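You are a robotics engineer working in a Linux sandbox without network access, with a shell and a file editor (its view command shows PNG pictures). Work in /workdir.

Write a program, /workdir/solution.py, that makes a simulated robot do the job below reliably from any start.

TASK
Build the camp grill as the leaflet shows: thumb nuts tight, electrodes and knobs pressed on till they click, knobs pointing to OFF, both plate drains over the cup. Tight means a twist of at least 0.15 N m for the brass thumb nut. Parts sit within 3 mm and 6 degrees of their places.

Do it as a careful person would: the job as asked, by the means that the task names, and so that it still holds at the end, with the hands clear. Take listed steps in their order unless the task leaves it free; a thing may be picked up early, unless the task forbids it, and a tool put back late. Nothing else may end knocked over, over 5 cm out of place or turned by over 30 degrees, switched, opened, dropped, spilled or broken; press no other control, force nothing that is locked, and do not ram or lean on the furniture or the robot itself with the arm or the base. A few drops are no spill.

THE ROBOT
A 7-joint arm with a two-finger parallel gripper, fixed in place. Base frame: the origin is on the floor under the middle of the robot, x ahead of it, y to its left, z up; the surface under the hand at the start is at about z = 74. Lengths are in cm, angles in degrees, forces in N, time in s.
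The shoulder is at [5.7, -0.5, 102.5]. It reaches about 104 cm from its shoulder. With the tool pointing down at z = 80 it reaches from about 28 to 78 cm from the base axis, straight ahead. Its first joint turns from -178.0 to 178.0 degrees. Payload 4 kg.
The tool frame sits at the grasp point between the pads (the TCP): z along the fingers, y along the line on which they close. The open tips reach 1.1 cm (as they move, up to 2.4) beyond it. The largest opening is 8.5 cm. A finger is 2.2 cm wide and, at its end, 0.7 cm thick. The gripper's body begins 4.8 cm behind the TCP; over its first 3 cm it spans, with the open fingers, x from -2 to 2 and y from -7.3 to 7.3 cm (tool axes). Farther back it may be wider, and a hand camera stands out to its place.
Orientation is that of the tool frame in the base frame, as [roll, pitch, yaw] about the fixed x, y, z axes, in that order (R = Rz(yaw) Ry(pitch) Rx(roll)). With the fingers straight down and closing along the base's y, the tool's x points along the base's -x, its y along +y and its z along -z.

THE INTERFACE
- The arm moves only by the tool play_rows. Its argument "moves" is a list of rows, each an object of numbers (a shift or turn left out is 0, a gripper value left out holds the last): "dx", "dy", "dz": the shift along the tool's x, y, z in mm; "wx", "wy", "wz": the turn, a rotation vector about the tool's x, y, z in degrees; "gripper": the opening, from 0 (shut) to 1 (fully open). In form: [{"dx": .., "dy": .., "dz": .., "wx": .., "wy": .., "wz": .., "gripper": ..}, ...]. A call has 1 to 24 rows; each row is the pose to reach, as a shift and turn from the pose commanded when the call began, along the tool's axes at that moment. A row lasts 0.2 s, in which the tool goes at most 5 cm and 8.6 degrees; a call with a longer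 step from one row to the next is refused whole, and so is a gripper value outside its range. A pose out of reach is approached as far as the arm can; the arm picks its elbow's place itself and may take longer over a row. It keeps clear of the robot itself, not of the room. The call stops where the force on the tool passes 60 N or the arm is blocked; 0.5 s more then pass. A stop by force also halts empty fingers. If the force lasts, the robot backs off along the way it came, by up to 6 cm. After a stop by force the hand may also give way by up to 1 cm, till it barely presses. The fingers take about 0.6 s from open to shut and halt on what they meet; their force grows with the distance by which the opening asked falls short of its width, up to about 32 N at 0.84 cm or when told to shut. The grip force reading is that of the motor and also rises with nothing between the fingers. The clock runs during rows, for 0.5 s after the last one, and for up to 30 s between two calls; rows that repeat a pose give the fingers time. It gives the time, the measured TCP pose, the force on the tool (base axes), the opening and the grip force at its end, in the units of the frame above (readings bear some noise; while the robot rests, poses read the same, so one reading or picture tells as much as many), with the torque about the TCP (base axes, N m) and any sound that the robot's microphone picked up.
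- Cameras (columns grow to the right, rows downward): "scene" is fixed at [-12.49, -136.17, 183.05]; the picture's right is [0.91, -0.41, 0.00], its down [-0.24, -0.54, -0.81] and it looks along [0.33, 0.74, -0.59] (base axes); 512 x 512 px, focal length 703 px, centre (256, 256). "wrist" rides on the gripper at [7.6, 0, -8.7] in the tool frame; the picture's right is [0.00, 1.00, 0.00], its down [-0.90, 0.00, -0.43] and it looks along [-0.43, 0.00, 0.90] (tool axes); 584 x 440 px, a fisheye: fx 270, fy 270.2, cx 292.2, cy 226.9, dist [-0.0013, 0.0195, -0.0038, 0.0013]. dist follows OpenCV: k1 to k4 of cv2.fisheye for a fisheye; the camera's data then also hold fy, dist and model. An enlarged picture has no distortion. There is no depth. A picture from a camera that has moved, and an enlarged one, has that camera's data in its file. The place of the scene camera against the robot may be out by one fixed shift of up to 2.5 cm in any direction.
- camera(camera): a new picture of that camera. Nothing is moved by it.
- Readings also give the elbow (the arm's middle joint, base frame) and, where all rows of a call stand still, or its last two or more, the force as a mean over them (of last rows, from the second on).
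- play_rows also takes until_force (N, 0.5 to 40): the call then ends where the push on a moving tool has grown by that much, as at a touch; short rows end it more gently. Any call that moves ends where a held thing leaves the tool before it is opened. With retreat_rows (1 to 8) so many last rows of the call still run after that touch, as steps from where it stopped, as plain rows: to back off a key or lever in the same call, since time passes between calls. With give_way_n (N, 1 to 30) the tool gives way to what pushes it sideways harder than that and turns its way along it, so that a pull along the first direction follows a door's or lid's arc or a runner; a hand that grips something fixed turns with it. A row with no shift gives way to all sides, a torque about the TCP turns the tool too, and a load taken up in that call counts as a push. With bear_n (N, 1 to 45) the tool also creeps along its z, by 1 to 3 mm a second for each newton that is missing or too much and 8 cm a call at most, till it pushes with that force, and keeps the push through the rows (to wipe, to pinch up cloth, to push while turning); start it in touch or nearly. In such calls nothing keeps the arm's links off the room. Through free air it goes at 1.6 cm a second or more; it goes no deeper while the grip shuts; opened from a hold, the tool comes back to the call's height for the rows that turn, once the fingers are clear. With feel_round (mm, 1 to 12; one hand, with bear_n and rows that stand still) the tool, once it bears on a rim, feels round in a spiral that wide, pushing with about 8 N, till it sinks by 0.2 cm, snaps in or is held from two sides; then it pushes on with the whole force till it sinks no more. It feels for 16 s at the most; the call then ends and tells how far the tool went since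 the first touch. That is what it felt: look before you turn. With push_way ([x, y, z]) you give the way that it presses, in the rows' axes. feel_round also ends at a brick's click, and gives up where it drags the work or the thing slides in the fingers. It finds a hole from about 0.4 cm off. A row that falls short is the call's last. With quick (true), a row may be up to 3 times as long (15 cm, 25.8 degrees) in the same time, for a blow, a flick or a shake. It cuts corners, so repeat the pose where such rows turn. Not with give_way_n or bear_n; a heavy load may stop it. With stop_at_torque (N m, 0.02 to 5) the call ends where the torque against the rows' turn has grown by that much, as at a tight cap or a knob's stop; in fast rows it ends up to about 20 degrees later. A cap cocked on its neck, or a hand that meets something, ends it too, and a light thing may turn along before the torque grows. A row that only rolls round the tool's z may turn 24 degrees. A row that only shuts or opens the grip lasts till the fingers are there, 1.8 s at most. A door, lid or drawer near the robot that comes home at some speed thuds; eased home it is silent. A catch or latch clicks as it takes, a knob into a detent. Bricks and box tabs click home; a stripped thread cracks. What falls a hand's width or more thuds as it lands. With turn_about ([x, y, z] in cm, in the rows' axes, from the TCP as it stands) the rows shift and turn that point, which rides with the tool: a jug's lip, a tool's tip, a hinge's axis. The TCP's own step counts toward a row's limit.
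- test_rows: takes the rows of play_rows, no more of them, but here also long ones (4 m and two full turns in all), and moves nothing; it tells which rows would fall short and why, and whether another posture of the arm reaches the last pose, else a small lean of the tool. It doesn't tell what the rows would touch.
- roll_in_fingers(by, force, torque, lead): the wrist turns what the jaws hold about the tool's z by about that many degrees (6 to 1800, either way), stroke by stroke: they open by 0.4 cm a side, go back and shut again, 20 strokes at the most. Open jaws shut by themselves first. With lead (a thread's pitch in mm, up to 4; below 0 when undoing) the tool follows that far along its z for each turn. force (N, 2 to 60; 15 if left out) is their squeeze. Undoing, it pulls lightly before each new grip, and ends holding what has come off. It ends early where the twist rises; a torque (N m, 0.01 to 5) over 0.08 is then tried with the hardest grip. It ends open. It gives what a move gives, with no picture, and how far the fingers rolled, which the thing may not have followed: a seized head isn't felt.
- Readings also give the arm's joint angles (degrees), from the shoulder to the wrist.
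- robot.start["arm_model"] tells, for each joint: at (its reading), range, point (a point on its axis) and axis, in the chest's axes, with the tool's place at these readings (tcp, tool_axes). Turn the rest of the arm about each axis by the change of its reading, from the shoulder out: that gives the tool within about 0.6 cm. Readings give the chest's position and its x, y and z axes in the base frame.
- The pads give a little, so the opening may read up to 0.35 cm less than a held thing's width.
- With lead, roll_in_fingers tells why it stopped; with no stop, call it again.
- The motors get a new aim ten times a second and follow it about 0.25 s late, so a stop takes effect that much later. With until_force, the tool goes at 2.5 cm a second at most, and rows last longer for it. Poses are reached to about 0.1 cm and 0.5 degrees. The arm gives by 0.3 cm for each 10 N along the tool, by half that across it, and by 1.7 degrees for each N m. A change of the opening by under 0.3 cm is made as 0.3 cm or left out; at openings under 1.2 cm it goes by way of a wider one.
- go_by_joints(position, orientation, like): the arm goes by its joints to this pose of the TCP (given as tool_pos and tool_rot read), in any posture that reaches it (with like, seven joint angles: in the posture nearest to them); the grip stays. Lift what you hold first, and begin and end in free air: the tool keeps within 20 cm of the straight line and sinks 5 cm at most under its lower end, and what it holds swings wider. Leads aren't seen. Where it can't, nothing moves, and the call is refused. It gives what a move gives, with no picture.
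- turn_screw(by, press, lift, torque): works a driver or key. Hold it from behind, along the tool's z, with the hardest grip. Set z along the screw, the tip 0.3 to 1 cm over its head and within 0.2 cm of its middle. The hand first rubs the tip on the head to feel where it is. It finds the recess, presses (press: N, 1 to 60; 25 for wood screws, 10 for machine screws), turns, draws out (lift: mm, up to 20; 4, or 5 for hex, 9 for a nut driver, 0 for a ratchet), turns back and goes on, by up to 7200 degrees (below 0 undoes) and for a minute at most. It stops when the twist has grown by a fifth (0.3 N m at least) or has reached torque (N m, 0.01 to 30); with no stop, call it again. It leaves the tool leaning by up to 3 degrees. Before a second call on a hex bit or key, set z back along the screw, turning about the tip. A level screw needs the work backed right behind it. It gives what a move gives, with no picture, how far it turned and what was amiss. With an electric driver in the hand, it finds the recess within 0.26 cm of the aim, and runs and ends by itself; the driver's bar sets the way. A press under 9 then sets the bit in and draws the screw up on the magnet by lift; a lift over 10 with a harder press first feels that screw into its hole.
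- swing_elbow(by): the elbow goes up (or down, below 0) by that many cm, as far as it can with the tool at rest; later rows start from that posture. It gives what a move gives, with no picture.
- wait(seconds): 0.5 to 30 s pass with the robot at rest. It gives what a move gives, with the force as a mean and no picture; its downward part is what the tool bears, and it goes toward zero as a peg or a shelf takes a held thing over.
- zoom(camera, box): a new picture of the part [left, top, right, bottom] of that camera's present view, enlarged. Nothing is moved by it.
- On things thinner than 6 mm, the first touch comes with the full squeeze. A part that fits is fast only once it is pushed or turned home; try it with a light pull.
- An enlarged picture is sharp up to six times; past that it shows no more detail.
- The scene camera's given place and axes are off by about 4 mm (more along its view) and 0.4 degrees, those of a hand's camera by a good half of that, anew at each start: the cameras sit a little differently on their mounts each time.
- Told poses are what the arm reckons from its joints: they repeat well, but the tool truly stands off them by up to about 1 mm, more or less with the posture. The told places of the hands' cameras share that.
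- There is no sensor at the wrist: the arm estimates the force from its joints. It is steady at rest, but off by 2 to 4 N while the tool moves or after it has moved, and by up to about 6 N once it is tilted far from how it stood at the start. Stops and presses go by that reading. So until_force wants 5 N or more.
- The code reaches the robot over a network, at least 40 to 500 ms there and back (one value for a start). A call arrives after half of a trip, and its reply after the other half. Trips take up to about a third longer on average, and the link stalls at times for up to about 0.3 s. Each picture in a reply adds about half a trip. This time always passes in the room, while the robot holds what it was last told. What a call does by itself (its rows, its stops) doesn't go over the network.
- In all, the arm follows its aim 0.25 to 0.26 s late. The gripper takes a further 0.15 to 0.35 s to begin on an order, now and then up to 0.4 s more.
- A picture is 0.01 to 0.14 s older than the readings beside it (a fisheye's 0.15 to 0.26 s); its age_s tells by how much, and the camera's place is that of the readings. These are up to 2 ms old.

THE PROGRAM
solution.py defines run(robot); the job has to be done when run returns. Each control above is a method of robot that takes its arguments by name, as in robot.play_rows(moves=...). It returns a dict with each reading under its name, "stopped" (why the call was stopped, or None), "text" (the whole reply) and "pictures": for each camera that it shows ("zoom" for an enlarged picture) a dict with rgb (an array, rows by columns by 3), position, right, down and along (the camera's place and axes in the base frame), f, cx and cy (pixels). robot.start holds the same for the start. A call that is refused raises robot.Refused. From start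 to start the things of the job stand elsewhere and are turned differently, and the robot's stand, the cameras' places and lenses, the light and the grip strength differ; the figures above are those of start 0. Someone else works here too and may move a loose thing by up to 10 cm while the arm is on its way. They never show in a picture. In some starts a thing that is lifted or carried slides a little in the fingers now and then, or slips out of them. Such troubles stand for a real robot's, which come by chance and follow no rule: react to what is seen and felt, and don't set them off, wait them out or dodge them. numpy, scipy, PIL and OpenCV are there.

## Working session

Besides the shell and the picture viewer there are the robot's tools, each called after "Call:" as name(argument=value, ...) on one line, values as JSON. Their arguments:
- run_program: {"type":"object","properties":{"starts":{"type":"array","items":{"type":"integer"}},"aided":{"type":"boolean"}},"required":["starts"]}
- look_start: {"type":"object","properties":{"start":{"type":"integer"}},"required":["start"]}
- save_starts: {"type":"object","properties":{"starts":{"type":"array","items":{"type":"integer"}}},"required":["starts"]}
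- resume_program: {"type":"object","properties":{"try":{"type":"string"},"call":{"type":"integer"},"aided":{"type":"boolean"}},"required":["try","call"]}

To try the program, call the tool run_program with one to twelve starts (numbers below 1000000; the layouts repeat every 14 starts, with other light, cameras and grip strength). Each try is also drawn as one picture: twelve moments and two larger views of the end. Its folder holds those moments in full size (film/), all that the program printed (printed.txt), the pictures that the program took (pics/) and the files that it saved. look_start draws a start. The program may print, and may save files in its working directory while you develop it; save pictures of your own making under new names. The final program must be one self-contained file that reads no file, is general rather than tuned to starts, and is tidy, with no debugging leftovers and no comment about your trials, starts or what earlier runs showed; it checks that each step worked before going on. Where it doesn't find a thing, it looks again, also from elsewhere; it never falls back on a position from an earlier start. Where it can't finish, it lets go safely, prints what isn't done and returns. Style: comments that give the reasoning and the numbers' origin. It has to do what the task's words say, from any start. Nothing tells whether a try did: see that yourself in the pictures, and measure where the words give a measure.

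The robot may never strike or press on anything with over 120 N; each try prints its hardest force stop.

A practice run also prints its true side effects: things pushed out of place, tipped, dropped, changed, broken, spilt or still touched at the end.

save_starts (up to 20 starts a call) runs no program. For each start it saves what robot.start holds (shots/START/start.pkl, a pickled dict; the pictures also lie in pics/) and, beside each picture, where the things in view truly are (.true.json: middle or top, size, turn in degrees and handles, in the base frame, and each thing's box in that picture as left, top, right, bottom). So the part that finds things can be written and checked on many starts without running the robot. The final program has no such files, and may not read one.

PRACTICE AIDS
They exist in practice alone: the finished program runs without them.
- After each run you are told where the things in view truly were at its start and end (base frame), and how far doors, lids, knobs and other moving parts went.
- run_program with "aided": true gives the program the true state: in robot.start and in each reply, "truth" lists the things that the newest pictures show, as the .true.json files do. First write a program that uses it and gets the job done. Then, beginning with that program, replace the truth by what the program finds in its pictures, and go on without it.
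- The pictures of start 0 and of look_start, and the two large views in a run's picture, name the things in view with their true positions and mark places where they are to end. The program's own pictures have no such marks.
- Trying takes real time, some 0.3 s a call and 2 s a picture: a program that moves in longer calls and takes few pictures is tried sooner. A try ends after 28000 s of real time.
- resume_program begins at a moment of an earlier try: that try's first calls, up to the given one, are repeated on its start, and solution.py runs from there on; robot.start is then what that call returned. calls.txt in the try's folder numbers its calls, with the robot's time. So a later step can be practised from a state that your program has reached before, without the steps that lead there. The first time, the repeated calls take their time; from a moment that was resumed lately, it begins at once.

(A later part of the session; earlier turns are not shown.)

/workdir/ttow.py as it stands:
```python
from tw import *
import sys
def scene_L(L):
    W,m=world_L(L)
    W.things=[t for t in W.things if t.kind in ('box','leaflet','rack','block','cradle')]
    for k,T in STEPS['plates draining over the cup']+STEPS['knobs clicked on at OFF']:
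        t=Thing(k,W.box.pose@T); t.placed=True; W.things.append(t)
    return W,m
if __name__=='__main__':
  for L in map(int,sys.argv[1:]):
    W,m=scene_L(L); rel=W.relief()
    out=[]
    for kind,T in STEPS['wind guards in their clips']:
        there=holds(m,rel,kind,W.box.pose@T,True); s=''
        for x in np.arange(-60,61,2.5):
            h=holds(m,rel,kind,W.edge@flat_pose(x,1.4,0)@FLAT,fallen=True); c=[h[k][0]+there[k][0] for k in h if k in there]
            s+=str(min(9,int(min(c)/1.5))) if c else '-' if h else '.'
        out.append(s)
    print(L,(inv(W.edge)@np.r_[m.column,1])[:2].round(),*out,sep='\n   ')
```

Call:
run_program(starts=[16,19,14,15,20,23], aided=true)

```text
start 16: the program ran to its end; ended at 221 s after 104 calls; force stops 0; side effects: none; picture: runs/048_start16/film.png
truly, at the start (base frame, cm): green fire box middle [48.1, 9.2, 77.7], turned -87.0 degrees; burner tube middle [32.4, 37.8, 75.5], turned 172.0 degrees; heat tent middle [33.8, -17.6, 75.1], turned -120.0 degrees; flat cooking plate middle [53.7, 36.7, 75.3], turned -93.0 degrees; burner tube middle [37.4, 37.1, 75.5], turned 172.0 degrees; heat tent middle [36.6, -30.8, 75.1], turned -179.0 degrees; ribbed cooking plate middle [52.7, -20.1, 75.3], turned -94.0 degrees; side wind guard middle [47.5, 57.6, 78.6], turned 25.0 degrees; side wind guard middle [49.0, 54.5, 78.6], turned 25.0 degrees; back wind guard middle [50.5, 51.3, 78.6], turned 25.0 degrees; drip cup middle [34.0, 62.1, 75.8], turned 105.0 degrees; brass thumb nut middle [74.5, -16.5, 75.0], turned -91.0 degrees; spark electrode middle [77.7, -11.1, 74.6], turned 10.0 degrees; grey gas knob middle [56.5, -35.8, 75.4], turned -132.0 degrees; brass thumb nut middle [66.0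, -38.3, 75.0], turned -32.0 degrees; spark electrode middle [29.4, -33.1, 74.6], turned 81.0 degrees
truly, at the end (base frame, cm): green fire box middle [48.1, 9.2, 77.7], turned -87.0 degrees; burner tube middle [49.2, 17.0, 78.0], turned -86.0 degrees; heat tent middle [33.8, -17.6, 75.1], turned -120.0 degrees; flat cooking plate middle [53.7, 36.7, 75.3], turned -93.0 degrees; burner tube middle [50.1, 1.6, 78.0], turned -86.0 degrees; heat tent middle [36.6, -30.8, 75.1], turned -179.0 degrees; ribbed cooking plate middle [52.7, -20.1, 75.3], turned -94.0 degrees; side wind guard middle [47.5, 57.6, 78.6], turned 25.0 degrees; side wind guard middle [49.0, 54.5, 78.6], turned 25.0 degrees; back wind guard middle [50.5, 51.3, 78.6], turned 25.0 degrees; drip cup middle [34.0, 62.1, 75.8], turned 105.0 degrees; brass thumb nut middle [74.5, -16.5, 75.0], turned -91.0 degrees; spark electrode middle [77.7, -11.1, 74.6], turned 10.0 degrees; grey gas knob middle [56.5, -35.8, 75.4], turned -132.0 degrees; brass thumb nut middle [66.0, -38.3, 75.0], turned -32.0 degrees; spark electrode middle [29.4, -33.1, 74.6], turned 81.0 degrees
calls 104 real 261 cpu 29

start 19: the program ran to its end; ended at 239 s after 112 calls; force stops 0; side effects: none; picture: runs/048_start19/film.png
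truly, at the start (base frame, cm): green fire box middle [44.1, 39.0, 77.7], turned 41.0 degrees; burner tube middle [12.2, 41.0, 75.5], turned -141.0 degrees; heat tent middle [47.9, 9.5, 75.1], turned -65.0 degrees; flat cooking plate middle [28.1, 60.3, 75.3], turned 38.0 degrees; burner tube middle [16.0, 44.2, 75.5], turned -141.0 degrees; heat tent middle [56.7, 2.9, 75.1], turned -39.0 degrees; ribbed cooking plate middle [64.3, 19.1, 75.3], turned 130.0 degrees; side wind guard middle [12.1, 76.4, 78.6], turned 27.0 degrees; side wind guard middle [13.7, 73.3, 78.6], turned 27.0 degrees; back wind guard middle [15.3, 70.2, 78.6], turned 27.0 degrees; drip cup middle [0.0, 61.6, 75.8], turned 148.0 degrees; brass thumb nut middle [88.2, 28.9, 75.0], turned -55.0 degrees; spark electrode middle [72.3, 30.6, 74.6], turned -89.0 degrees; grey gas knob middle [76.8, -7.0, 75.4], turned -68.0 degrees; brass thumb nut middle [61.8, 32.6, 75.0], turned 89.0 degrees; spark electrode middle [63.4, -5.0, 74.6], turned 136.0 degrees
truly, at the end (base frame, cm): green fire box middle [44.1, 39.0, 77.7], turned 41.0 degrees; burner tube middle [37.3, 35.2, 78.0], turned 41.0 degrees; heat tent middle [47.9, 9.5, 75.1], turned -65.0 degrees; flat cooking plate middle [28.1, 60.3, 75.3], turned 38.0 degrees; burner tube middle [48.9, 45.2, 78.0], turned 41.0 degrees; heat tent middle [56.7, 2.9, 75.1], turned -39.0 degrees; ribbed cooking plate middle [64.3, 19.1, 75.3], turned 130.0 degrees; side wind guard middle [12.1, 76.4, 78.6], turned 27.0 degrees; side wind guard middle [13.7, 73.3, 78.6], turned 27.0 degrees; back wind guard middle [15.3, 70.2, 78.6], turned 27.0 degrees; drip cup middle [0.0, 61.6, 75.8], turned 148.0 degrees; brass thumb nut middle [88.2, 28.9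, 75.0], turned -55.0 degrees; spark electrode middle [72.3, 30.6, 74.6], turned -89.0 degrees; grey gas knob middle [76.8, -7.0, 75.4], turned -68.0 degrees; brass thumb nut middle [61.8, 32.6, 75.0], turned 89.0 degrees; spark electrode middle [63.4, -5.0, 74.6], turned 136.0 degrees
calls 112 real 259 cpu 30

start 14: the program ran to its end; ended at 1927 s after 786 calls; force stops 0; side effects: none; picture: runs/048_start14/film.png
truly, at the start (base frame, cm): green fire box middle [43.0, 5.0, 77.7], turned -90.0 degrees; burner tube middle [26.4, 6.8, 74.9], turned -11.0 degrees; heat tent middle [33.0, -16.9, 75.1], turned -78.0 degrees; flat cooking plate middle [55.4, 33.3, 75.3], turned -84.0 degrees; burner tube middle [38.5, 33.6, 75.5], turned -176.0 degrees; heat tent middle [42.9, -46.3, 75.1], turned -10.0 degrees; ribbed cooking plate middle [66.3, -34.7, 75.3], turned 45.0 degrees; side wind guard middle [49.2, 55.3, 78.6], turned -17.0 degrees; side wind guard middle [48.2, 51.9, 78.6], turned -17.0 degrees; back wind guard middle [47.2, 48.6, 78.6], turned -17.0 degrees; drip cup middle [30.3, 54.8, 75.8], turned 116.0 degrees; brass thumb nut middle [34.9, -24.5, 75.0], turned 135.0 degrees; spark electrode middle [45.1, -15.0, 74.6], turned -176.0 degrees; grey gas knob middle [28.0, -28.6, 75.4], turned -50.0 degrees; brass thumb nut middle [61.9, 4.7, 75.0], turned -63.0 degrees; spark electrode middle [59.9, -10.3, 74.6], turned -27.0 degrees
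truly, at the end (base frame, cm): green fire box middle [43.0, 5.0, 77.7], turned -90.0 degrees; burner tube middle [44.6, -2.7, 78.0], turned -90.0 degrees; heat tent middle [33.0, -16.9, 75.1], turned -78.0 degrees; flat cooking plate middle [56.3, 34.6, 75.3], turned -85.0 degrees; burner tube middle [44.6, 12.6, 78.0], turned -90.0 degrees; heat tent middle [42.9, -46.3, 75.1], turned -10.0 degrees; ribbed cooking plate middle [66.3, -34.7, 75.3], turned 45.0 degrees; side wind guard middle [62.5, 15.0, 74.1], turned 90.0 degrees; side wind guard middle [45.4, 21.1, 82.0], turned 180.0 degrees; back wind guard middle [54.8, 5.0, 82.0], turned 90.0 degrees; drip cup middle [30.3, 54.8, 75.8], turned 116.0 degrees; brass thumb nut middle [34.9, -24.5, 75.0], turned 135.0 degrees; grey gas knob middle [28.0, -28.6, 75.4], turned -50.0 degrees; brass thumb nut middle [61.9, 4.7, 75.0], turned -63.0 degrees; spark electrode middle [59.9, -10.3, 74.6], turned -27.0 degrees; grey gas knob middle [43.2, -20.2, 75.4], turned -144.0 degrees
[267] TROUBLE the hand cannot get at the side guard t 616.60 z 91.19 F (2.50 -0.
[376] TROUBLE the hand cannot get at the side guard t 917.20 z 88.04 F (1.90 -0.
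[563] TROUBLE the hand cannot get at the side guard t 1357.70 z 88.87 F (2.00 0.
[671] TROUBLE the hand cannot get at the side guard t 1630.80 z 88.88 F (0.30 0.
[783] TROUBLE the hand cannot get at the side guard t 1916.20 z 88.84 F (1.00 -0
GAVE UP wind guards in their clips the hand cannot get at the side guard
calls 786 real 2319 cpu 423

start 15: the program ran to its end; ended at 1747 s after 692 calls; force stops 0; side effects: none; picture: runs/048_start15/film.png
truly, at the start (base frame, cm): green fire box middle [42.8, 34.2, 77.7], turned -147.0 degrees; burner tube middle [13.1, 42.8, 75.5], turned -145.0 degrees; heat tent middle [70.2, -12.4, 75.1], turned -90.0 degrees; flat cooking plate middle [28.4, 61.2, 75.3], turned -139.0 degrees; burner tube middle [17.1, 45.7, 75.5], turned -145.0 degrees; heat tent middle [59.7, -3.6, 75.1], turned -77.0 degrees; ribbed cooking plate middle [65.5, 16.9, 75.3], turned -38.0 degrees; side wind guard middle [10.1, 71.2, 78.6], turned 45.0 degrees; side wind guard middle [12.6, 68.7, 78.6], turned 45.0 degrees; back wind guard middle [15.1, 66.3, 78.6], turned 45.0 degrees; drip cup middle [3.1, 58.7, 75.8], turned 59.0 degrees; brass thumb nut middle [55.7, 3.3, 75.0], turned -36.0 degrees; spark electrode middle [49.1, 13.0, 74.6], turned -94.0 degrees; grey gas knob middle [87.3, 1.2, 75.4], turned -66.0 degrees; brass thumb nut middle [76.9, 7.8, 75.0], turned -74.0 degrees; spark electrode middle [73.1, 28.8, 74.6], turned -44.0 degrees
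truly, at the end (base frame, cm): green fire box middle [42.8, 34.2, 77.7], turned -147.0 degrees; burner tube middle [50.0, 37.1, 78.0], turned -146.0 degrees; heat tent middle [70.2, -12.4, 75.1], turned -90.0 degrees; flat cooking plate middle [27.0, 62.0, 75.3], turned -148.0 degrees; burner tube middle [37.3, 28.6, 78.0], turned -146.0 degrees; heat tent middle [58.3, -6.3, 75.1], turned -65.0 degrees; ribbed cooking plate middle [55.2, 6.3, 75.3], turned -41.0 degrees; side wind guard middle [10.1, 71.2, 78.6], turned 45.0 degrees; side wind guard middle [26.9, 25.1, 74.1], turned -55.0 degrees; back wind guard middle [49.6, 24.0, 82.0], turned 33.0 degrees; drip cup middle [3.1, 58.7, 75.8], turned 59.0 degrees; brass thumb nut middle [48.3, -0.3, 75.0], turned 6.0 degrees; spark electrode middle [33.3, 13.2, 74.7], turned -2.0 degrees; grey gas knob middle [87.3, 1.2, 75.4], turned -66.0 degrees; brass thumb nut middle [76.9, 7.8, 75.0], turned -74.0 degrees; spark electrode middle [73.1, 28.8, 74.6], turned -44.0 degrees
[202] TROUBLE the hand cannot get at the back guard t 516.30 z 94.29 F (-2.20 1.
[457] TROUBLE the hand cannot get at the side guard t 1192.90 z 87.42 F (-1.90 1
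[492] TROUBLE the side guard is not where it was t 1273.30 z 89.26 F (-2.20 2.30
[680] TROUBLE the hand cannot get at the side guard t 1713.30 z 91.27 F (-1.30 0
GAVE UP wind guards in their clips the hand cannot get at the side guard
calls 692 real 2266 cpu 384

start 20: the program ran to its end; ended at 1141 s after 417 calls; force stops 0; side effects: none; picture: runs/048_start20/film.png
truly, at the start (base frame, cm): green fire box middle [48.6, -6.6, 77.7], turned -90.0 degrees; burner tube middle [72.0, 14.6, 74.9], turned 1.0 degrees; heat tent middle [41.4, -28.9, 75.1], turned -90.0 degrees; flat cooking plate middle [58.8, 19.7, 75.3], turned -93.0 degrees; burner tube middle [44.7, 20.0, 75.5], turned 180.0 degrees; heat tent middle [41.2, -35.5, 75.1], turned -90.0 degrees; ribbed cooking plate middle [70.9, -41.3, 75.3], turned -95.0 degrees; side wind guard middle [59.8, 38.4, 78.6], turned -5.0 degrees; side wind guard middle [59.5, 34.9, 78.6], turned -5.0 degrees; back wind guard middle [59.3, 31.4, 78.6], turned -5.0 degrees; drip cup middle [45.4, 44.8, 75.8], turned -128.0 degrees; brass thumb nut middle [58.8, -58.4, 75.0], turned -111.0 degrees; spark electrode middle [43.2, -42.0, 74.6], turned 95.0 degrees; grey gas knob middle [36.0, -42.5, 75.4], turned 76.0 degrees; brass thumb nut middle [55.4, -34.9, 75.0], turned -167.0 degrees; spark electrode middle [46.4, -54.6, 74.6], turned -79.0 degrees
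truly, at the end (base frame, cm): green fire box middle [48.6, -6.6, 77.7], turned -90.0 degrees; burner tube middle [50.1, 1.0, 78.0], turned -89.0 degrees; heat tent middle [41.4, -28.9, 75.1], turned -90.0 degrees; flat cooking plate middle [58.8, 19.7, 75.3], turned -93.0 degrees; burner tube middle [50.2, -14.3, 78.0], turned -90.0 degrees; heat tent middle [41.0, -35.5, 75.1], turned -91.0 degrees; ribbed cooking plate middle [70.9, -41.3, 75.3], turned -95.0 degrees; side wind guard middle [59.8, 38.4, 78.6], turned -5.0 degrees; side wind guard middle [59.5, 34.9, 78.6], turned -5.0 degrees; back wind guard middle [55.0, -33.3, 74.1], turned -131.0 degrees; drip cup middle [45.4, 44.8, 75.8], turned -128.0 degrees; brass thumb nut middle [58.8, -58.4, 75.0], turned -111.0 degrees; spark electrode middle [43.2, -42.0, 74.6], turned 95.0 degrees; grey gas knob middle [36.0, -42.5, 75.4], turned 76.0 degrees; brass thumb nut middle [59.3, -39.1, 75.0], turned -153.0 degrees; spark electrode middle [46.4, -54.6, 74.6], turned -79.0 degrees
[199] TROUBLE the hand cannot get at the back guard t 526.10 z 90.32 F (-2.40 0.
[307] TROUBLE the hand cannot get at the back guard t 829.30 z 89.31 F (-1.50 -1
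[414] TROUBLE the hand cannot get at the back guard t 1129.10 z 90.34 F (-1.80 -
GAVE UP wind guards in their clips the hand cannot get at the back guard
calls 417 real 1409 cpu 255

start 23: the program ran to its end; ended at 923 s after 407 calls; force stops 0; side effects: none; picture: runs/048_start23/film.png
truly, at the start (base frame, cm): green fire box middle [51.6, 3.4, 77.7], turned -90.0 degrees; burner tube middle [41.6, 33.2, 75.5], turned 155.0 degrees; heat tent middle [40.2, -18.4, 75.1], turned -89.0 degrees; flat cooking plate middle [64.0, 29.8, 75.3], turned -87.0 degrees; burner tube middle [46.1, 31.0, 75.5], turned 155.0 degrees; heat tent middle [39.9, -28.8, 75.1], turned -148.0 degrees; ribbed cooking plate middle [58.0, -25.2, 75.3], turned -88.0 degrees; side wind guard middle [56.1, 58.1, 78.6], turned 14.0 degrees; side wind guard middle [56.9, 54.7, 78.6], turned 14.0 degrees; back wind guard middle [57.8, 51.4, 78.6], turned 14.0 degrees; drip cup middle [38.5, 56.0, 75.8], turned 136.0 degrees; brass thumb nut middle [59.4, -43.8, 75.0], turned -77.0 degrees; spark electrode middle [73.6, -8.9, 74.6], turned -173.0 degrees; grey gas knob middle [41.3, -45.6, 75.4], turned -25.0 degrees; brass thumb nut middle [70.8, -15.9, 75.0], turned 67.0 degrees; spark electrode middle [34.4, -5.8, 74.6], turned 28.0 degrees
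truly, at the end (base frame, cm): green fire box middle [51.6, 3.4, 77.7], turned -90.0 degrees; burner tube middle [53.1, 11.0, 78.0], turned -90.0 degrees; heat tent middle [40.2, -18.4, 75.1], turned -89.0 degrees; flat cooking plate middle [65.3, 30.1, 75.3], turned -84.0 degrees; burner tube middle [53.1, -4.3, 78.0], turned -90.0 degrees; heat tent middle [39.9, -28.8, 75.1], turned -148.0 degrees; ribbed cooking plate middle [58.0, -25.2, 75.3], turned -88.0 degrees; side wind guard middle [54.0, 19.5, 82.0], turned -180.0 degrees; side wind guard middle [54.2, -12.5, 82.0], turned -180.0 degrees; back wind guard middle [63.6, 3.5, 82.0], turned 90.0 degrees; drip cup middle [38.5, 56.0, 75.8], turned 136.0 degrees; brass thumb nut middle [59.4, -43.8, 75.0], turned -77.0 degrees; spark electrode middle [73.6, -8.9, 74.6], turned -173.0 degrees; grey gas knob middle [41.3, -45.6, 75.4], turned -25.0 degrees; brass thumb nut middle [70.8, -15.9, 75.0], turned 67.0 degrees; spark electrode middle [34.4, -5.8, 74.6], turned 28.0 degrees
[250] TROUBLE the hand cannot get at the side guard t 577.90 z 86.82 F (0.80 -2.
calls 407 real 1159 cpu 192
```

```bash
cd /workdir; grep -h "PUT\|ended\|slid\|TROUBLE\|mount" runs/048_start1[69]/log.txt | cut -c1-150; grep -h mount runs/048_start{14,15,20,23}/log.txt | cut -c1-150; for s in 14 20; do echo == $s; grep "drawn\|examine\|stand \|TROUBLE\|DROP" runs/048_start$s/log.txt | sed -E 's/\(([-0-9.]+ [-0-9.]+ [-0-9.]+) [-0-9.]+ [-0-9.]+ [-0-9.]+\)//; s/ t [0-9.]+ z.*//; s/([0-9]\.[0-9])[0-9]/\1/g; s/side guard|back guard//' | awk '{printf "%s", substr($0,1,95); if ($2=="drawn") printf " | "; else printf "\n"}' | head -64; done
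```

```text
[27] mount (-0.20 0.20 -0.29) (-0.02 -0.07 -0.04) paderr (0.00 -0.00 0.04) 0.77 box (47.86 9.11 73.97) -86.38
[65] PUT cradle (0.00 5.00)
[71] slid 0.01 t 163.70 z 77.20 F (-0.20 -0.50 -0.30) Tz -0.10 w 0.80  
[74]   ended (0.06 0.04) 179.67
[74] PUT cradle (0.06 -4.96)
[80] slid 0.00 t 177.70 z 77.21 F (-1.10 0.00 -0.50) Tz -0.20 w 0.80  
[83]   ended (0.04 0.04) 179.54
[83] PUT block (5.00 0.00)
[90] slid -0.04 t 197.90 z 76.97 F (-1.20 0.50 -0.80) Tz -0.21 w 4.00  
[93]   ended (-0.09 0.01) -0.23
[93] PUT block (-5.09 0.01)
[100] slid 0.00 t 214.90 z 77.01 F (1.70 1.30 0.80) Tz -0.29 w 4.00  
[103]   ended (0.02 0.09) -0.47
[29] mount (-0.14 0.06 -0.06) (-0.09 0.03 0.10) paderr (-0.05 0.01 0.04) 0.87 box (44.27 38.80 74.01) 40.79
[74] PUT cradle (5.00 0.00)
[80] slid -0.06 t 181.90 z 77.21 F (-0.30 -1.10 -0.10) Tz 0.17 w 0.82  
[83]   ended (0.02 0.02) 179.93
[83] PUT cradle (-4.98 0.02)
[89] slid -0.02 t 197.20 z 77.33 F (0.20 -0.20 0.10) Tz 0.16 w 0.82  
[92]   ended (0.04 0.02) -179.92
[92] PUT block (5.00 0.00)
[99] slid 0.01 t 217.00 z 77.02 F (-1.50 -0.30 -1.50) Tz -0.01 w 4.01  
[102]   ended (0.02 -0.03) -179.87
[102] PUT block (-4.98 -0.03)
[108] slid 0.03 t 232.30 z 77.08 F (0.20 -1.00 1.60) Tz 0.08 w 4.01  
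[111]   ended (-0.02 0.08) 179.76
[27] mount (-0.13 0.04 -0.13) (0.08 0.29 -0.15) paderr (-0.04 -0.04 -0.02) 0.70 box (42.75 5.04 73.98) -89.88
[29] mount (0.06 0.02 0.10) (0.13 0.01 -0.03) paderr (-0.03 -0.01 -0.00) 0.87 box (42.56 34.33 73.97) -146.68
[27] mount (-0.13 -0.20 0.01) (0.07 -0.09 -0.10) paderr (0.01 -0.01 0.06) 0.84 box (48.38 -6.65 73.99) -89.46
[27] mount (0.05 -0.12 -0.44) (-0.03 0.03 0.18) paderr (-0.00 0.01 0.04) 0.87 box (51.39 3.40 74.03) -90.03
== 14
[77] DROP 5 32 (50.8 41.6 86.8)
[77] TROUBLE practice drop
[91] examine  1.1 (48.4 42.2 76.1) (-0.0 0.0 0.0) tilt 63.4
[97] examine  1.1 (48.5 42.2 76.1) (0.0 -0.0 0.0) tilt 63.5
[148] DROP 16 21 (45.3 21.0 91.5)
[148] TROUBLE practice drop
[162] examine  0.7 (41.8 24.8 78.3) (0.0 0.0 0.0) tilt 71.5
[168] examine  0.7 (41.8 24.8 78.3) (-0.0 -0.0 -0.0) tilt 71.7
[172] drawn 0.0  (1.2 2.1 0.0) (0.0 0.0 0.0) got (1.2 2.1 -1.6) (-0.2 0.1 0.0) | [179] examine  0.6 (41.7 24.6 78.3) (-0.6 -1.2 0.8) tilt 71.5
[179] stand cradle (-0.0 0.4) 2.4 0.5
[183] drawn 0.0  (2.1 1.2 0.0) (0.0 0.0 0.0) got (2.1 1.2 -0.9) (-0.0 0.1 -0.0) | [190] examine  0.7 (42.7 24.5 78.3) (-0.0 -0.7 0.5) tilt 68.7
[190] stand cradle (-0.0 0.0) 0.0 0.5
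[194] drawn 0.0  (1.2 2.1 0.0) (0.0 0.0 0.0) got (1.2 2.0 -1.9) (-0.0 0.0 -0.0) | [201] examine  0.7 (43.1 24.9 78.3) (-0.2 -0.6 0.8) tilt 64.9
[201] stand cradle (0.0 0.0) -0.0 0.6
[205] drawn 0.0  (0.0 2.5 0.0) (0.0 0.0 0.0) got (-0.0 2.3 -1.9) (0.0 -0.1 -0.0) | [212] examine  0.6 (43.0 24.8 78.2) (-0.0 -1.3 0.9) tilt 64.6
[212] stand cradle (-0.0 0.0) -0.0 0.6
[216] drawn 0.0  (0.0 2.5 0.0) (0.0 0.0 0.0) got (0.0 2.4 -1.9) (-0.0 -0.0 0.0) | [223] examine  0.7 (42.9 24.7 78.3) (-0.1 -1.3 0.9) tilt 64.0
[223] stand cradle (-0.0 0.0) 0.0 0.6
[227] drawn 0.0  (0.0 2.5 0.0) (0.0 0.0 0.0) got (0.0 2.3 -1.9) (-0.1 -0.0 -0.1) | [234] examine  0.6 (42.8 24.6 78.3) (-0.0 -1.2 1.0) tilt 63.4
[234] stand cradle (0.0 0.0) -0.0 0.6
[238] drawn 0.0  (0.0 2.5 0.0) (0.0 0.0 0.0) got (0.0 2.4 -1.9) (-0.0 -0.0 0.0) | [245] examine  0.6 (42.7 24.5 78.3) (-0.0 -1.3 0.9) tilt 62.7
[245] stand cradle (-0.0 0.0) 0.0 0.5
[249] drawn 0.0  (0.0 2.5 0.0) (0.0 0.0 0.0) got (0.0 2.4 -2.0) (-0.0 -0.1 0.0) | [256] examine  0.7 (42.7 24.4 78.3) (-0.0 -1.3 0.9) tilt 62.4
[256] stand cradle (0.0 0.0) 0.0 0.6
[260] drawn 0.0  (1.2 2.1 0.0) (0.0 0.0 0.0) got (1.1 2.0 -1.9) (-0.1 0.1 -0.0) | [267] examine  0.7 (43.3 25.0 78.0) (0.0 -0.5 0.7) tilt 58.1
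[267] stand cradle (-0.0 0.0) 0.0 0.6
[267] TROUBLE the hand cannot get at the 
[275] examine  0.7 (43.3 25.0 78.0) (-0.0 -0.0 0.0) tilt 58.1
[278] drawn 0.0  (-1.2 2.1 0.0) (0.0 0.0 0.0) got (-1.3 1.9 -2.4) (-0.1 -0.1 0.2) | [286] examine  0.8 (43.4 25.1 76.6) (0.7 -0.8 -0.2) tilt 69.4
[286] stand cradle (-0.0 0.1) 0.7 0.5
[289] drawn 0.0  (2.1 1.2 0.0) (0.0 0.0 0.0) got (2.0 1.1 -0.8) (0.0 0.0 -0.1) | [296] examine  1.0 (45.0 26.3 75.8) (0.6 0.5 -0.3) tilt 96.1
[296] stand cradle (-0.1 0.2) 0.9 0.5
[300] drawn 0.0  (-5.0 0.0 0.0) (0.0 0.0 0.0) got (-4.7 0.0 -1.6) (0.2 -0.0 0.4) | [307] examine  0.9 (41.6 26.2 74.7) (-1.0 -0.0 -0.2) tilt 96.3
[307] stand cradle (-0.1 0.3) 0.7 0.5
[311] drawn 0.0  (-2.5 0.0 0.0) (0.0 0.0 0.0) got (-2.2 0.0 -0.3) (0.3 -0.3 -0.5) | [318] examine  1.1 (39.5 26.2 74.4) (-0.9 -0.0 -0.1) tilt 93.8
[318] stand cradle (-0.1 0.3) 0.6 0.6
[323] drawn 0.0  (-2.1 1.2 0.0) (0.0 0.0 0.0) got (-1.8 1.2 0.0) (0.2 -0.3 -0.2) | [330] examine  0.9 (37.5 27.5 74.5) (-1.1 0.5 0.0) tilt 94.2
[330] stand cradle (-0.3 0.5) 0.7 0.5
[334] drawn 0.0  (2.1 -1.2 0.0) (0.0 0.0 0.0) got (2.1 -1.0 -0.0) (0.2 -0.0 0.1) | [341] examine  0.9 (39.7 26.4 74.4) (1.1 -0.5 -0.0) tilt 93.7
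[341] stand cradle (0.0 0.0) 0.0 0.6
[345] drawn 8.5  (-15.8 -1.9 0.0) (0.0 0.0 -28.4) got (-15.8 -1.8 -0.5) (-0.3 -0.8 -28.3) | [352] examine  0.7 (24.7 24.1 74.0) (1.3 -0.5 0.1) tilt 89.1
[352] stand cradle (0.1 0.0) -0.2 0.5
[357] drawn 0.0  (2.1 1.2 0.0) (0.0 0.0 0.0) got (2.0 1.2 -0.0) (0.0 0.1 -0.1) | [365] examine  0.7 (26.5 25.3 74.1) (0.8 0.5 0.0) tilt 90.0
[365] stand cradle (0.0 0.0) -0.1 0.6
[369] drawn 0.0  (1.2 2.1 0.0) (0.0 0.0 0.0) got (1.2 2.1 -0.0) (-0.1 0.0 0.0) | [376] examine  0.7 (27.7 27.4 74.1) (0.5 1.0 0.0) tilt 90.9
[376] stand cradle (0.1 0.1) -0.1 0.5
[376] TROUBLE the hand cannot get at the 
[386] examine  0.9 (27.7 27.4 74.1) (0.0 0.0 -0.0) tilt 90.0
[390] drawn 8.5  (-3.9 4.1 0.0) (0.0 0.0 -39.2) got (-3.9 4.0 -0.0) (-0.4 -0.0 -39.1) | [397] examine  1.0 (23.3 32.1 74.1) (-0.0 -0.0 0.1) tilt 89.6
[397] stand cradle (0.1 0.1) -0.1 0.5
[439] DROP 31 49 (55.3 2.2 96.5)
[439] TROUBLE practice drop
[455] examine  0.9 (65.0 18.2 74.1) (0.0 -0.0 -0.0) tilt 90.0
[461] examine  0.9 (65.0 18.2 74.1) (0.0 -0.0 -0.0) tilt 90.1
[465] drawn 0.0  (-2.5 0.0 0.0) (0.0 0.0 0.0) got (-2.2 -0.0 -0.0) (0.1 -0.5 -0.0) | [472] examine  0.8 (62.8 18.2 74.1) (-1.2 -0.0 -0.0) tilt 90.1
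[476] drawn 8.5  (-1.9 -5.9 0.0) (0.0 0.0 1.3) got (-1.6 -5.6 -0.0) (0.8 -0.4 1.7) | [483] examine  0.9 (61.1 12.8 74.1) (0.0 0.3 0.1) tilt 90.0
[487] drawn 0.0  (0.0 5.0 0.0) (0.0 0.0 0.0) got (0.2 4.8 -0.0) (-0.2 0.0 -0.2) | [494] examine  0.8 (61.2 17.6 74.1) (0.0 2.3 0.0) tilt 90.2
[498] drawn 8.5  (-0.4 -5.3 0.0) (0.0 0.0 -0.1) got (-0.2 -5.0 -0.0) (0.3 -0.3 0.3) | [505] examine  0.9 (61.1 12.9 74.1) (0.0 0.3 0.0) tilt 89.8
[509] drawn 0.0  (0.0 2.5 0.0) (0.0 0.0 0.0) got (0.2 2.3 -0.0) (0.0 -0.3 -0.0) | [516] examine  0.9 (61.2 15.2 74.1) (0.0 1.1 0.0) tilt 89.8
[520] drawn 8.5  (-0.4 -2.9 0.0) (0.0 0.0 -0.7) got (-0.2 -2.7 -0.0) (0.6 -0.3 -0.5) | [527] examine  0.9 (61.0 12.8 74.1) (0.0 0.3 0.1) tilt 89.7
[532] drawn 0.0  (1.2 2.1 0.0) (0.0 0.0 0.0) got (1.2 1.9 0.0) (0.0 -0.2 -0.1) | [539] examine  0.8 (62.2 14.6 74.1) (0.6 0.8 -0.0) tilt 89.2
[543] drawn 8.5  (-1.4 -2.4 0.0) (0.0 0.0 -0.7) got (-1.1 -2.1 -0.0) (0.4 -0.5 -0.5) | [550] examine  0.9 (61.0 12.6 74.1) (-0.1 0.1 0.1) tilt 89.6
[555] drawn 0.0  (1.2 2.1 0.0) (0.0 0.0 0.0) got (1.4 1.9 -0.0) (-0.4 0.1 -0.1) | [563] examine  0.8 (62.4 14.6 74.1) (0.6 0.9 0.0) tilt 89.6
[563] TROUBLE the hand cannot get at the 
== 20
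[79] DROP 21 25 (60.7 -6.5 91.6)
[79] TROUBLE practice drop
[93] examine  0.9 (66.3 -3.4 74.1) (-0.0 -0.0 -0.0) tilt 89.8
[99] examine  0.9 (66.4 -3.4 74.1) (0.0 -0.0 0.0) tilt 89.9
[103] drawn 8.5  (-0.9 -22.5 0.0) (0.0 0.0 -49.1) got (-0.5 -22.4 -0.0) (0.2 -0.4 -48.7) | [110] examine  1.1 (66.1 -24.8 74.1) (-0.1 0.1 0.0) tilt 89.9
[110] stand block (0.1 0.0) -20.0 0.1
[114] drawn 8.5  (-12.6 -10.1 0.0) (0.0 0.0 8.6) got (-12.2 -10.0 -0.0) (0.1 -0.5 8.8) | [121] examine  0.8 (53.8 -34.6 74.1) (0.0 0.4 0.0) tilt 90.0
[121] stand block (0.0 0.0) -0.1 0.6
[125] drawn 0.0  (1.2 2.1 0.0) (0.0 0.0 0.0) got (1.2 1.8 -0.0) (-0.4 -0.1 0.0) | [132] examine  0.8 (55.0 -32.7 74.1) (0.5 0.9 0.0) tilt 89.9
[132] stand block (0.0 -0.0) -0.1 0.6
[136] drawn 8.5  (-1.5 -2.3 0.0) (0.0 0.0 0.6) got (-1.1 -2.1 -0.0) (0.0 -0.4 0.9) | [143] examine  0.8 (53.9 -34.6 74.1) (0.1 0.3 0.0) tilt 90.0
[143] stand block (0.0 0.0) -0.1 0.6
[147] drawn 0.0  (1.2 2.1 0.0) (0.0 0.0 0.0) got (1.2 1.9 0.0) (-0.0 -0.3 -0.2) | [154] examine  0.9 (55.1 -32.7 74.1) (0.5 0.9 0.0) tilt 90.1
[154] stand block (0.0 0.0) -0.0 0.6
[158] drawn 8.5  (-1.7 -2.4 0.0) (0.0 0.0 0.3) got (-1.3 -2.2 -0.0) (0.2 -0.6 0.0) | [165] examine  0.8 (54.0 -34.5 74.1) (0.2 0.3 0.0) tilt 90.0
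[165] stand block (0.0 0.0) -0.1 0.6
[170] drawn 0.0  (1.2 2.1 0.0) (0.0 0.0 0.0) got (1.3 1.8 -0.0) (-0.4 -0.2 -0.1) | [177] examine  0.9 (55.3 -32.7 74.1) (0.6 0.9 -0.0) tilt 90.0
[177] stand block (0.0 -0.0) -0.2 0.6
[181] drawn 8.5  (-1.8 -2.4 0.0) (0.0 0.0 0.5) got (-1.4 -2.2 -0.0) (0.0 -0.4 0.3) | [188] examine  0.8 (54.1 -34.5 74.1) (0.2 0.4 0.0) tilt 90.0
[188] stand block (0.0 0.0) -0.1 0.6
[192] drawn 0.0  (1.2 2.1 0.0) (0.0 0.0 0.0) got (1.2 1.8 -0.0) (-0.2 -0.0 -0.2) | [199] examine  0.9 (55.3 -32.7 74.1) (0.5 0.8 0.0) tilt 90.0
[199] stand block (0.0 -0.0) -0.3 0.6
[199] TROUBLE the hand cannot get at the 
[207] examine  0.9 (55.3 -32.7 74.1) (-0.0 0.0 0.0) tilt 89.9
[211] drawn 8.5  (-1.8 -2.3 0.0) (0.0 0.0 0.8) got (-1.5 -2.2 -0.0) (0.2 -0.6 0.7) | [218] examine  0.8 (53.9 -34.6 74.1) (0.1 0.3 0.0) tilt 90.0
[218] stand block (0.0 -0.0) -0.1 0.6
[222] drawn 0.0  (1.2 2.1 0.0) (0.0 0.0 0.0) got (1.2 1.7 0.0) (-0.4 -0.2 -0.2) | [229] examine  0.8 (55.1 -32.6 74.1) (0.5 1.1 0.0) tilt 89.9
[229] stand block (0.0 0.0) -0.1 0.6
[233] drawn 8.5  (-1.7 -2.4 0.0) (0.0 0.0 0.7) got (-1.2 -2.1 -0.0) (0.0 -0.2 1.4) | [240] examine  0.8 (53.9 -34.6 74.1) (0.1 0.2 0.0) tilt 90.0
[240] stand block (0.0 -0.0) -0.1 0.6
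[244] drawn 0.0  (1.2 2.1 0.0) (0.0 0.0 0.0) got (1.3 1.9 -0.0) (-0.3 -0.1 -0.1) | [251] examine  0.9 (55.2 -32.8 74.1) (0.5 0.8 0.0) tilt 90.0
[251] stand block (0.0 -0.0) -0.1 0.6
[255] drawn 8.5  (-1.7 -2.3 0.0) (0.0 0.0 0.3) got (-1.3 -2.1 -0.0) (0.1 -0.6 0.4) | [262] examine  0.8 (53.9 -34.6 74.1) (0.0 0.2 0.0) tilt 90.0
[262] stand block (0.0 -0.0) -0.1 0.6
[266] drawn 0.0  (1.2 2.1 0.0) (0.0 0.0 0.0) got (1.3 1.7 -0.0) (-0.4 -0.3 -0.6) | [274] examine  0.9 (55.1 -32.9 74.1) (0.5 0.9 0.0) tilt 90.1
[274] stand block (0.0 -0.0) -0.1 0.6
[278] drawn 8.5  (-1.7 -2.2 0.0) (0.0 0.0 0.4) got (-1.2 -2.0 -0.0) (0.3 -0.5 0.4) | [285] examine  0.8 (53.9 -34.6 74.1) (0.0 0.3 0.0) tilt 90.0
[285] stand block (0.0 -0.0) -0.1 0.6
[289] drawn 0.0  (1.2 2.1 0.0) (0.0 0.0 0.0) got (1.2 1.7 -0.0) (-0.5 -0.2 -0.1) | [296] examine  0.8 (55.1 -32.7 74.1) (0.5 1.0 0.0) tilt 90.0
[296] stand block (0.0 -0.0) -0.1 0.6
[300] drawn 8.5  (-1.7 -2.3 0.0) (0.0 0.0 0.1) got (-1.3 -2.2 -0.0) (0.2 -0.6 0.1) | [307] examine  0.8 (54.0 -34.6 74.1) (0.2 0.3 0.0) tilt 89.9
[307] stand block (0.0 -0.0) -0.1 0.6
[307] TROUBLE the hand cannot get at the 
[315] examine  0.8 (54.0 -34.6 74.1) (0.0 0.0 -0.0) tilt 90.0
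[319] drawn 0.0  (1.2 2.1 0.0) (0.0 0.0 0.0) got (1.3 1.8 -0.0) (-0.4 -0.3 -0.1) | [326] examine  0.7 (55.3 -32.7 74.1) (0.6 1.0 -0.0) tilt 89.9
[326] stand block (0.0 -0.0) -0.2 0.6
[330] drawn 8.5  (-1.9 -2.3 0.0) (0.0 0.0 -0.0) got (-1.5 -2.2 -0.0) (0.1 -0.4 -0.3) | [337] examine  0.8 (53.9 -34.7 74.1) (0.1 0.2 0.0) tilt 90.0
[337] stand block (0.0 -0.0) -0.1 0.6
[341] drawn 0.0  (2.5 0.0 0.0) (0.0 0.0 0.0) got (2.5 -0.1 -0.0) (-0.2 -0.0 -0.2) | [348] examine  0.8 (56.1 -34.8 74.1) (0.9 -0.0 -0.0) tilt 90.0
[348] stand block (0.0 -0.0) -0.2 0.6
[352] drawn 8.5  (-2.7 -0.2 0.0) (0.0 0.0 1.8) got (-2.2 -0.3 -0.0) (-0.2 -0.7 1.4) | [359] examine  0.9 (54.0 -34.9 74.1) (0.0 0.2 0.0) tilt 90.0
[359] stand block (0.0 -0.0) -0.1 0.6
[363] drawn 0.0  (1.2 2.1 0.0) (0.0 0.0 0.0) got (1.3 1.8 -0.0) (-0.4 -0.2 -0.1) | [370] examine  0.8 (55.2 -33.0 74.1) (0.5 0.9 0.0) tilt 89.9
[370] stand block (0.0 -0.0) -0.1 0.6
[374] drawn 8.5  (-1.8 -2.0 0.0) (0.0 0.0 1.8) got (-1.5 -2.0 -0.0) (0.0 -0.3 2.0) | [381] examine  0.8 (53.8 -34.7 74.0) (0.1 0.3 -0.0) tilt 90.1
[381] stand block (0.0 0.0) -0.2 0.6
[385] drawn 0.0  (2.1 -1.2 0.0) (0.0 0.0 0.0) got (2.1 -1.2 -0.0) (-0.1 -0.0 0.4) | [392] examine  0.8 (55.8 -35.9 74.1) (0.8 -0.5 0.0) tilt 89.8
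[392] stand block (0.0 -0.0) -0.2 0.6
[396] drawn 8.5  (-2.4 0.8 0.0) (0.0 0.0 0.8) got (-2.1 0.5 -0.0) (-0.1 -0.6 0.5) | [403] examine  0.9 (53.7 -35.1 74.1) (0.0 0.1 0.0) tilt 90.1
[403] stand block (0.0 -0.0) -0.1 0.7
[407] drawn 0.0  (1.2 2.1 0.0) (0.0 0.0 0.0) got (1.2 1.7 -0.0) (-0.4 -0.2 -0.2) | [414] examine  0.8 (55.0 -33.2 74.1) (0.5 1.0 0.0) tilt 89.9
[414] stand block (0.0 -0.0) -0.1 0.6
[414] TROUBLE the hand cannot get at the 
```

```bash
cd /workdir; grep -n "^class Thing" -A24 src/*.py; cat tw.py ttow2.py
```

```text
src/d_finder.py:213:class Thing:
src/d_finder.py-214-    def __init__(self, kind, T):
src/d_finder.py-215-        self.kind, self.shape, self.pose = kind, SHAPES[kind], T
src/d_finder.py-216-        self.placed = False
src/d_finder.py-217-        self.fallen = False  # it may lie any way
src/d_finder.py-218-        self.mishaps = 0
src/d_finder.py-219-        self.parts = [self]
src/d_finder.py-220-
src/d_finder.py-221-    @property
src/d_finder.py-222-    def middle(self):
src/d_finder.py-223-        return apply(self.pose, self.shape.middle)
src/d_finder.py-224-
src/d_finder.py-225-    @property
src/d_finder.py-226-    def corners(self):
src/d_finder.py-227-        return apply(self.pose, self.shape.corners)
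src/d_finder.py-228-
src/d_finder.py-229-    def freedom(self, shift, turn):
src/d_finder.py-230-        """How it may be off while it rests: burners also slope and roll a little; guards lean 3 degrees, and slide in their slots."""
src/d_finder.py-231-        own = {'burner': [(0, 0, 0.06, 0, 0, 0), (0, 0, 0, 2, 0, 0), (0, 0, 0, 0, 4, 0)],
src/d_finder.py-232-               'guard': [(0, -0.21, 0, 3, 0, 0), (0.6, 0, 0, 0, 0, 0)]}.get(self.kind.split()[-1], np.zeros((0, 6)))
src/d_finder.py-233-        return np.r_[on_table(shift, turn), in_axes(self.pose, own)]
src/d_finder.py-234-
src/d_finder.py-235-
src/d_finder.py-236-def in_axes(T, twists):
src/d_finder.py-237-    return (np.reshape(twists, (-1, 2, 3)) @ T[:3, :3].T).reshape(-1, 6)
from tright import *
def world_L(L):
    W=pickle.load(open(f'/workdir/W{L}.pkl','rb'))
    for t in W.things: t.shape=SHAPES[t.kind]; t.parts=[t]; t.fallen=False; t.mishaps=0
    return W,model_of(L)
from ttow import *
import time
def draw_map(W,m,paths,name):
    rel=W.relief(); h=rel.maps[0.0]-W.level
    im=np.zeros(h.shape+(3,),np.uint8)+60; im[h<-1]=20; im[h>.1]=(60,140,60)
    for p,pl in zip(W.bare,W.plain):
        if pl: cv2.circle(im,tuple(int(x) for x in rel.cells(p)[::-1]),2,(120,120,120),-1)
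    for kind,ps,col in paths:
        for T in ps:
            c=apply(T,SHAPES[kind].corners); cv2.polylines(im,[cv2.convexHull(np.int32(rel.cells(c)[:,::-1]))],True,col,2)
    im=im[250:850,200:1000][::-1,::-1]; cv2.imwrite(name,im)
rng=np.random.default_rng(int(sys.argv[1]))
for L in map(int,sys.argv[2:]):
    W,m=scene_L(L); paths=[]
    for trial in range(3):
        kind,T=STEPS['wind guards in their clips'][trial]; goal=W.box.pose@T; rel=W.relief()
        src=W.all('rack')[0].middle
        for _ in range(999):
            p=src+(goal[:3,3]-src)*rng.random()+rng.normal(size=3)*6; P=flat_pose(*p[:2],W.level,rng.random()*360)@FLAT
            if fits_in(rel,kind,shifted(P,.1*EZ),0.0): break
        g=Thing(kind,P); g.fallen=True; W.things.append(g); out=['r%.0f'%np.linalg.norm((g.middle-m.column)[:2])]; t0=time.time(); ps=[P]
        for k in range(9):
            c,mv=plan(W,m,g,goal)
            if mv:
                tool=mv[0].start@mv[0].grasp.pose; out.append('PLAN %.0f g%d %s J%s'%(c,GRASPS[kind].index(mv[0].grasp),m.polar(tool).round(),m.joints(tool).round()))
                try:
                    load=apply(inv(mv[0].grasp.pose),thing_cloud(kind)); rl=W.relief(g)
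                    a=m.from_polar([m.polar(tool)[0]*.8,45,90,0,0,0]); route(m,rl,a,shifted(backed(tool),7*EZ),2.2,np.zeros((0,3)))
                    route(m,rl,shifted(tool,3*EZ),shifted(mv[0].end@mv[0].grasp.pose,7*EZ),.3,load)
                except Trouble as e: out.append('NOROUTE')
                break
            path=tow(W,m,g,goal); share=1; nm='tow%d'%len(path)
            if not path:
                try: path=shove(W,m,g); nm='shove%.0f'%np.linalg.norm((path[1]-path[0])[:3,3])
                except Trouble: out.append('NONE'); break
            ps+=[T@inv(path[0])@g.pose for T in path[2::2]]
            g.pose=path[-1]@inv(path[0])@g.pose; g.mishaps+=1; ps.append(g.pose); out.append(nm)
        print(L,kind[:4],*out,'%.0fs'%(time.time()-t0)); W.things.remove(g); paths.append((kind,ps,[(0,0,255),(0,255,255),(255,128,0)][trial]))
    draw_map(W,m,paths,f'pics/tow{L}.png')
```

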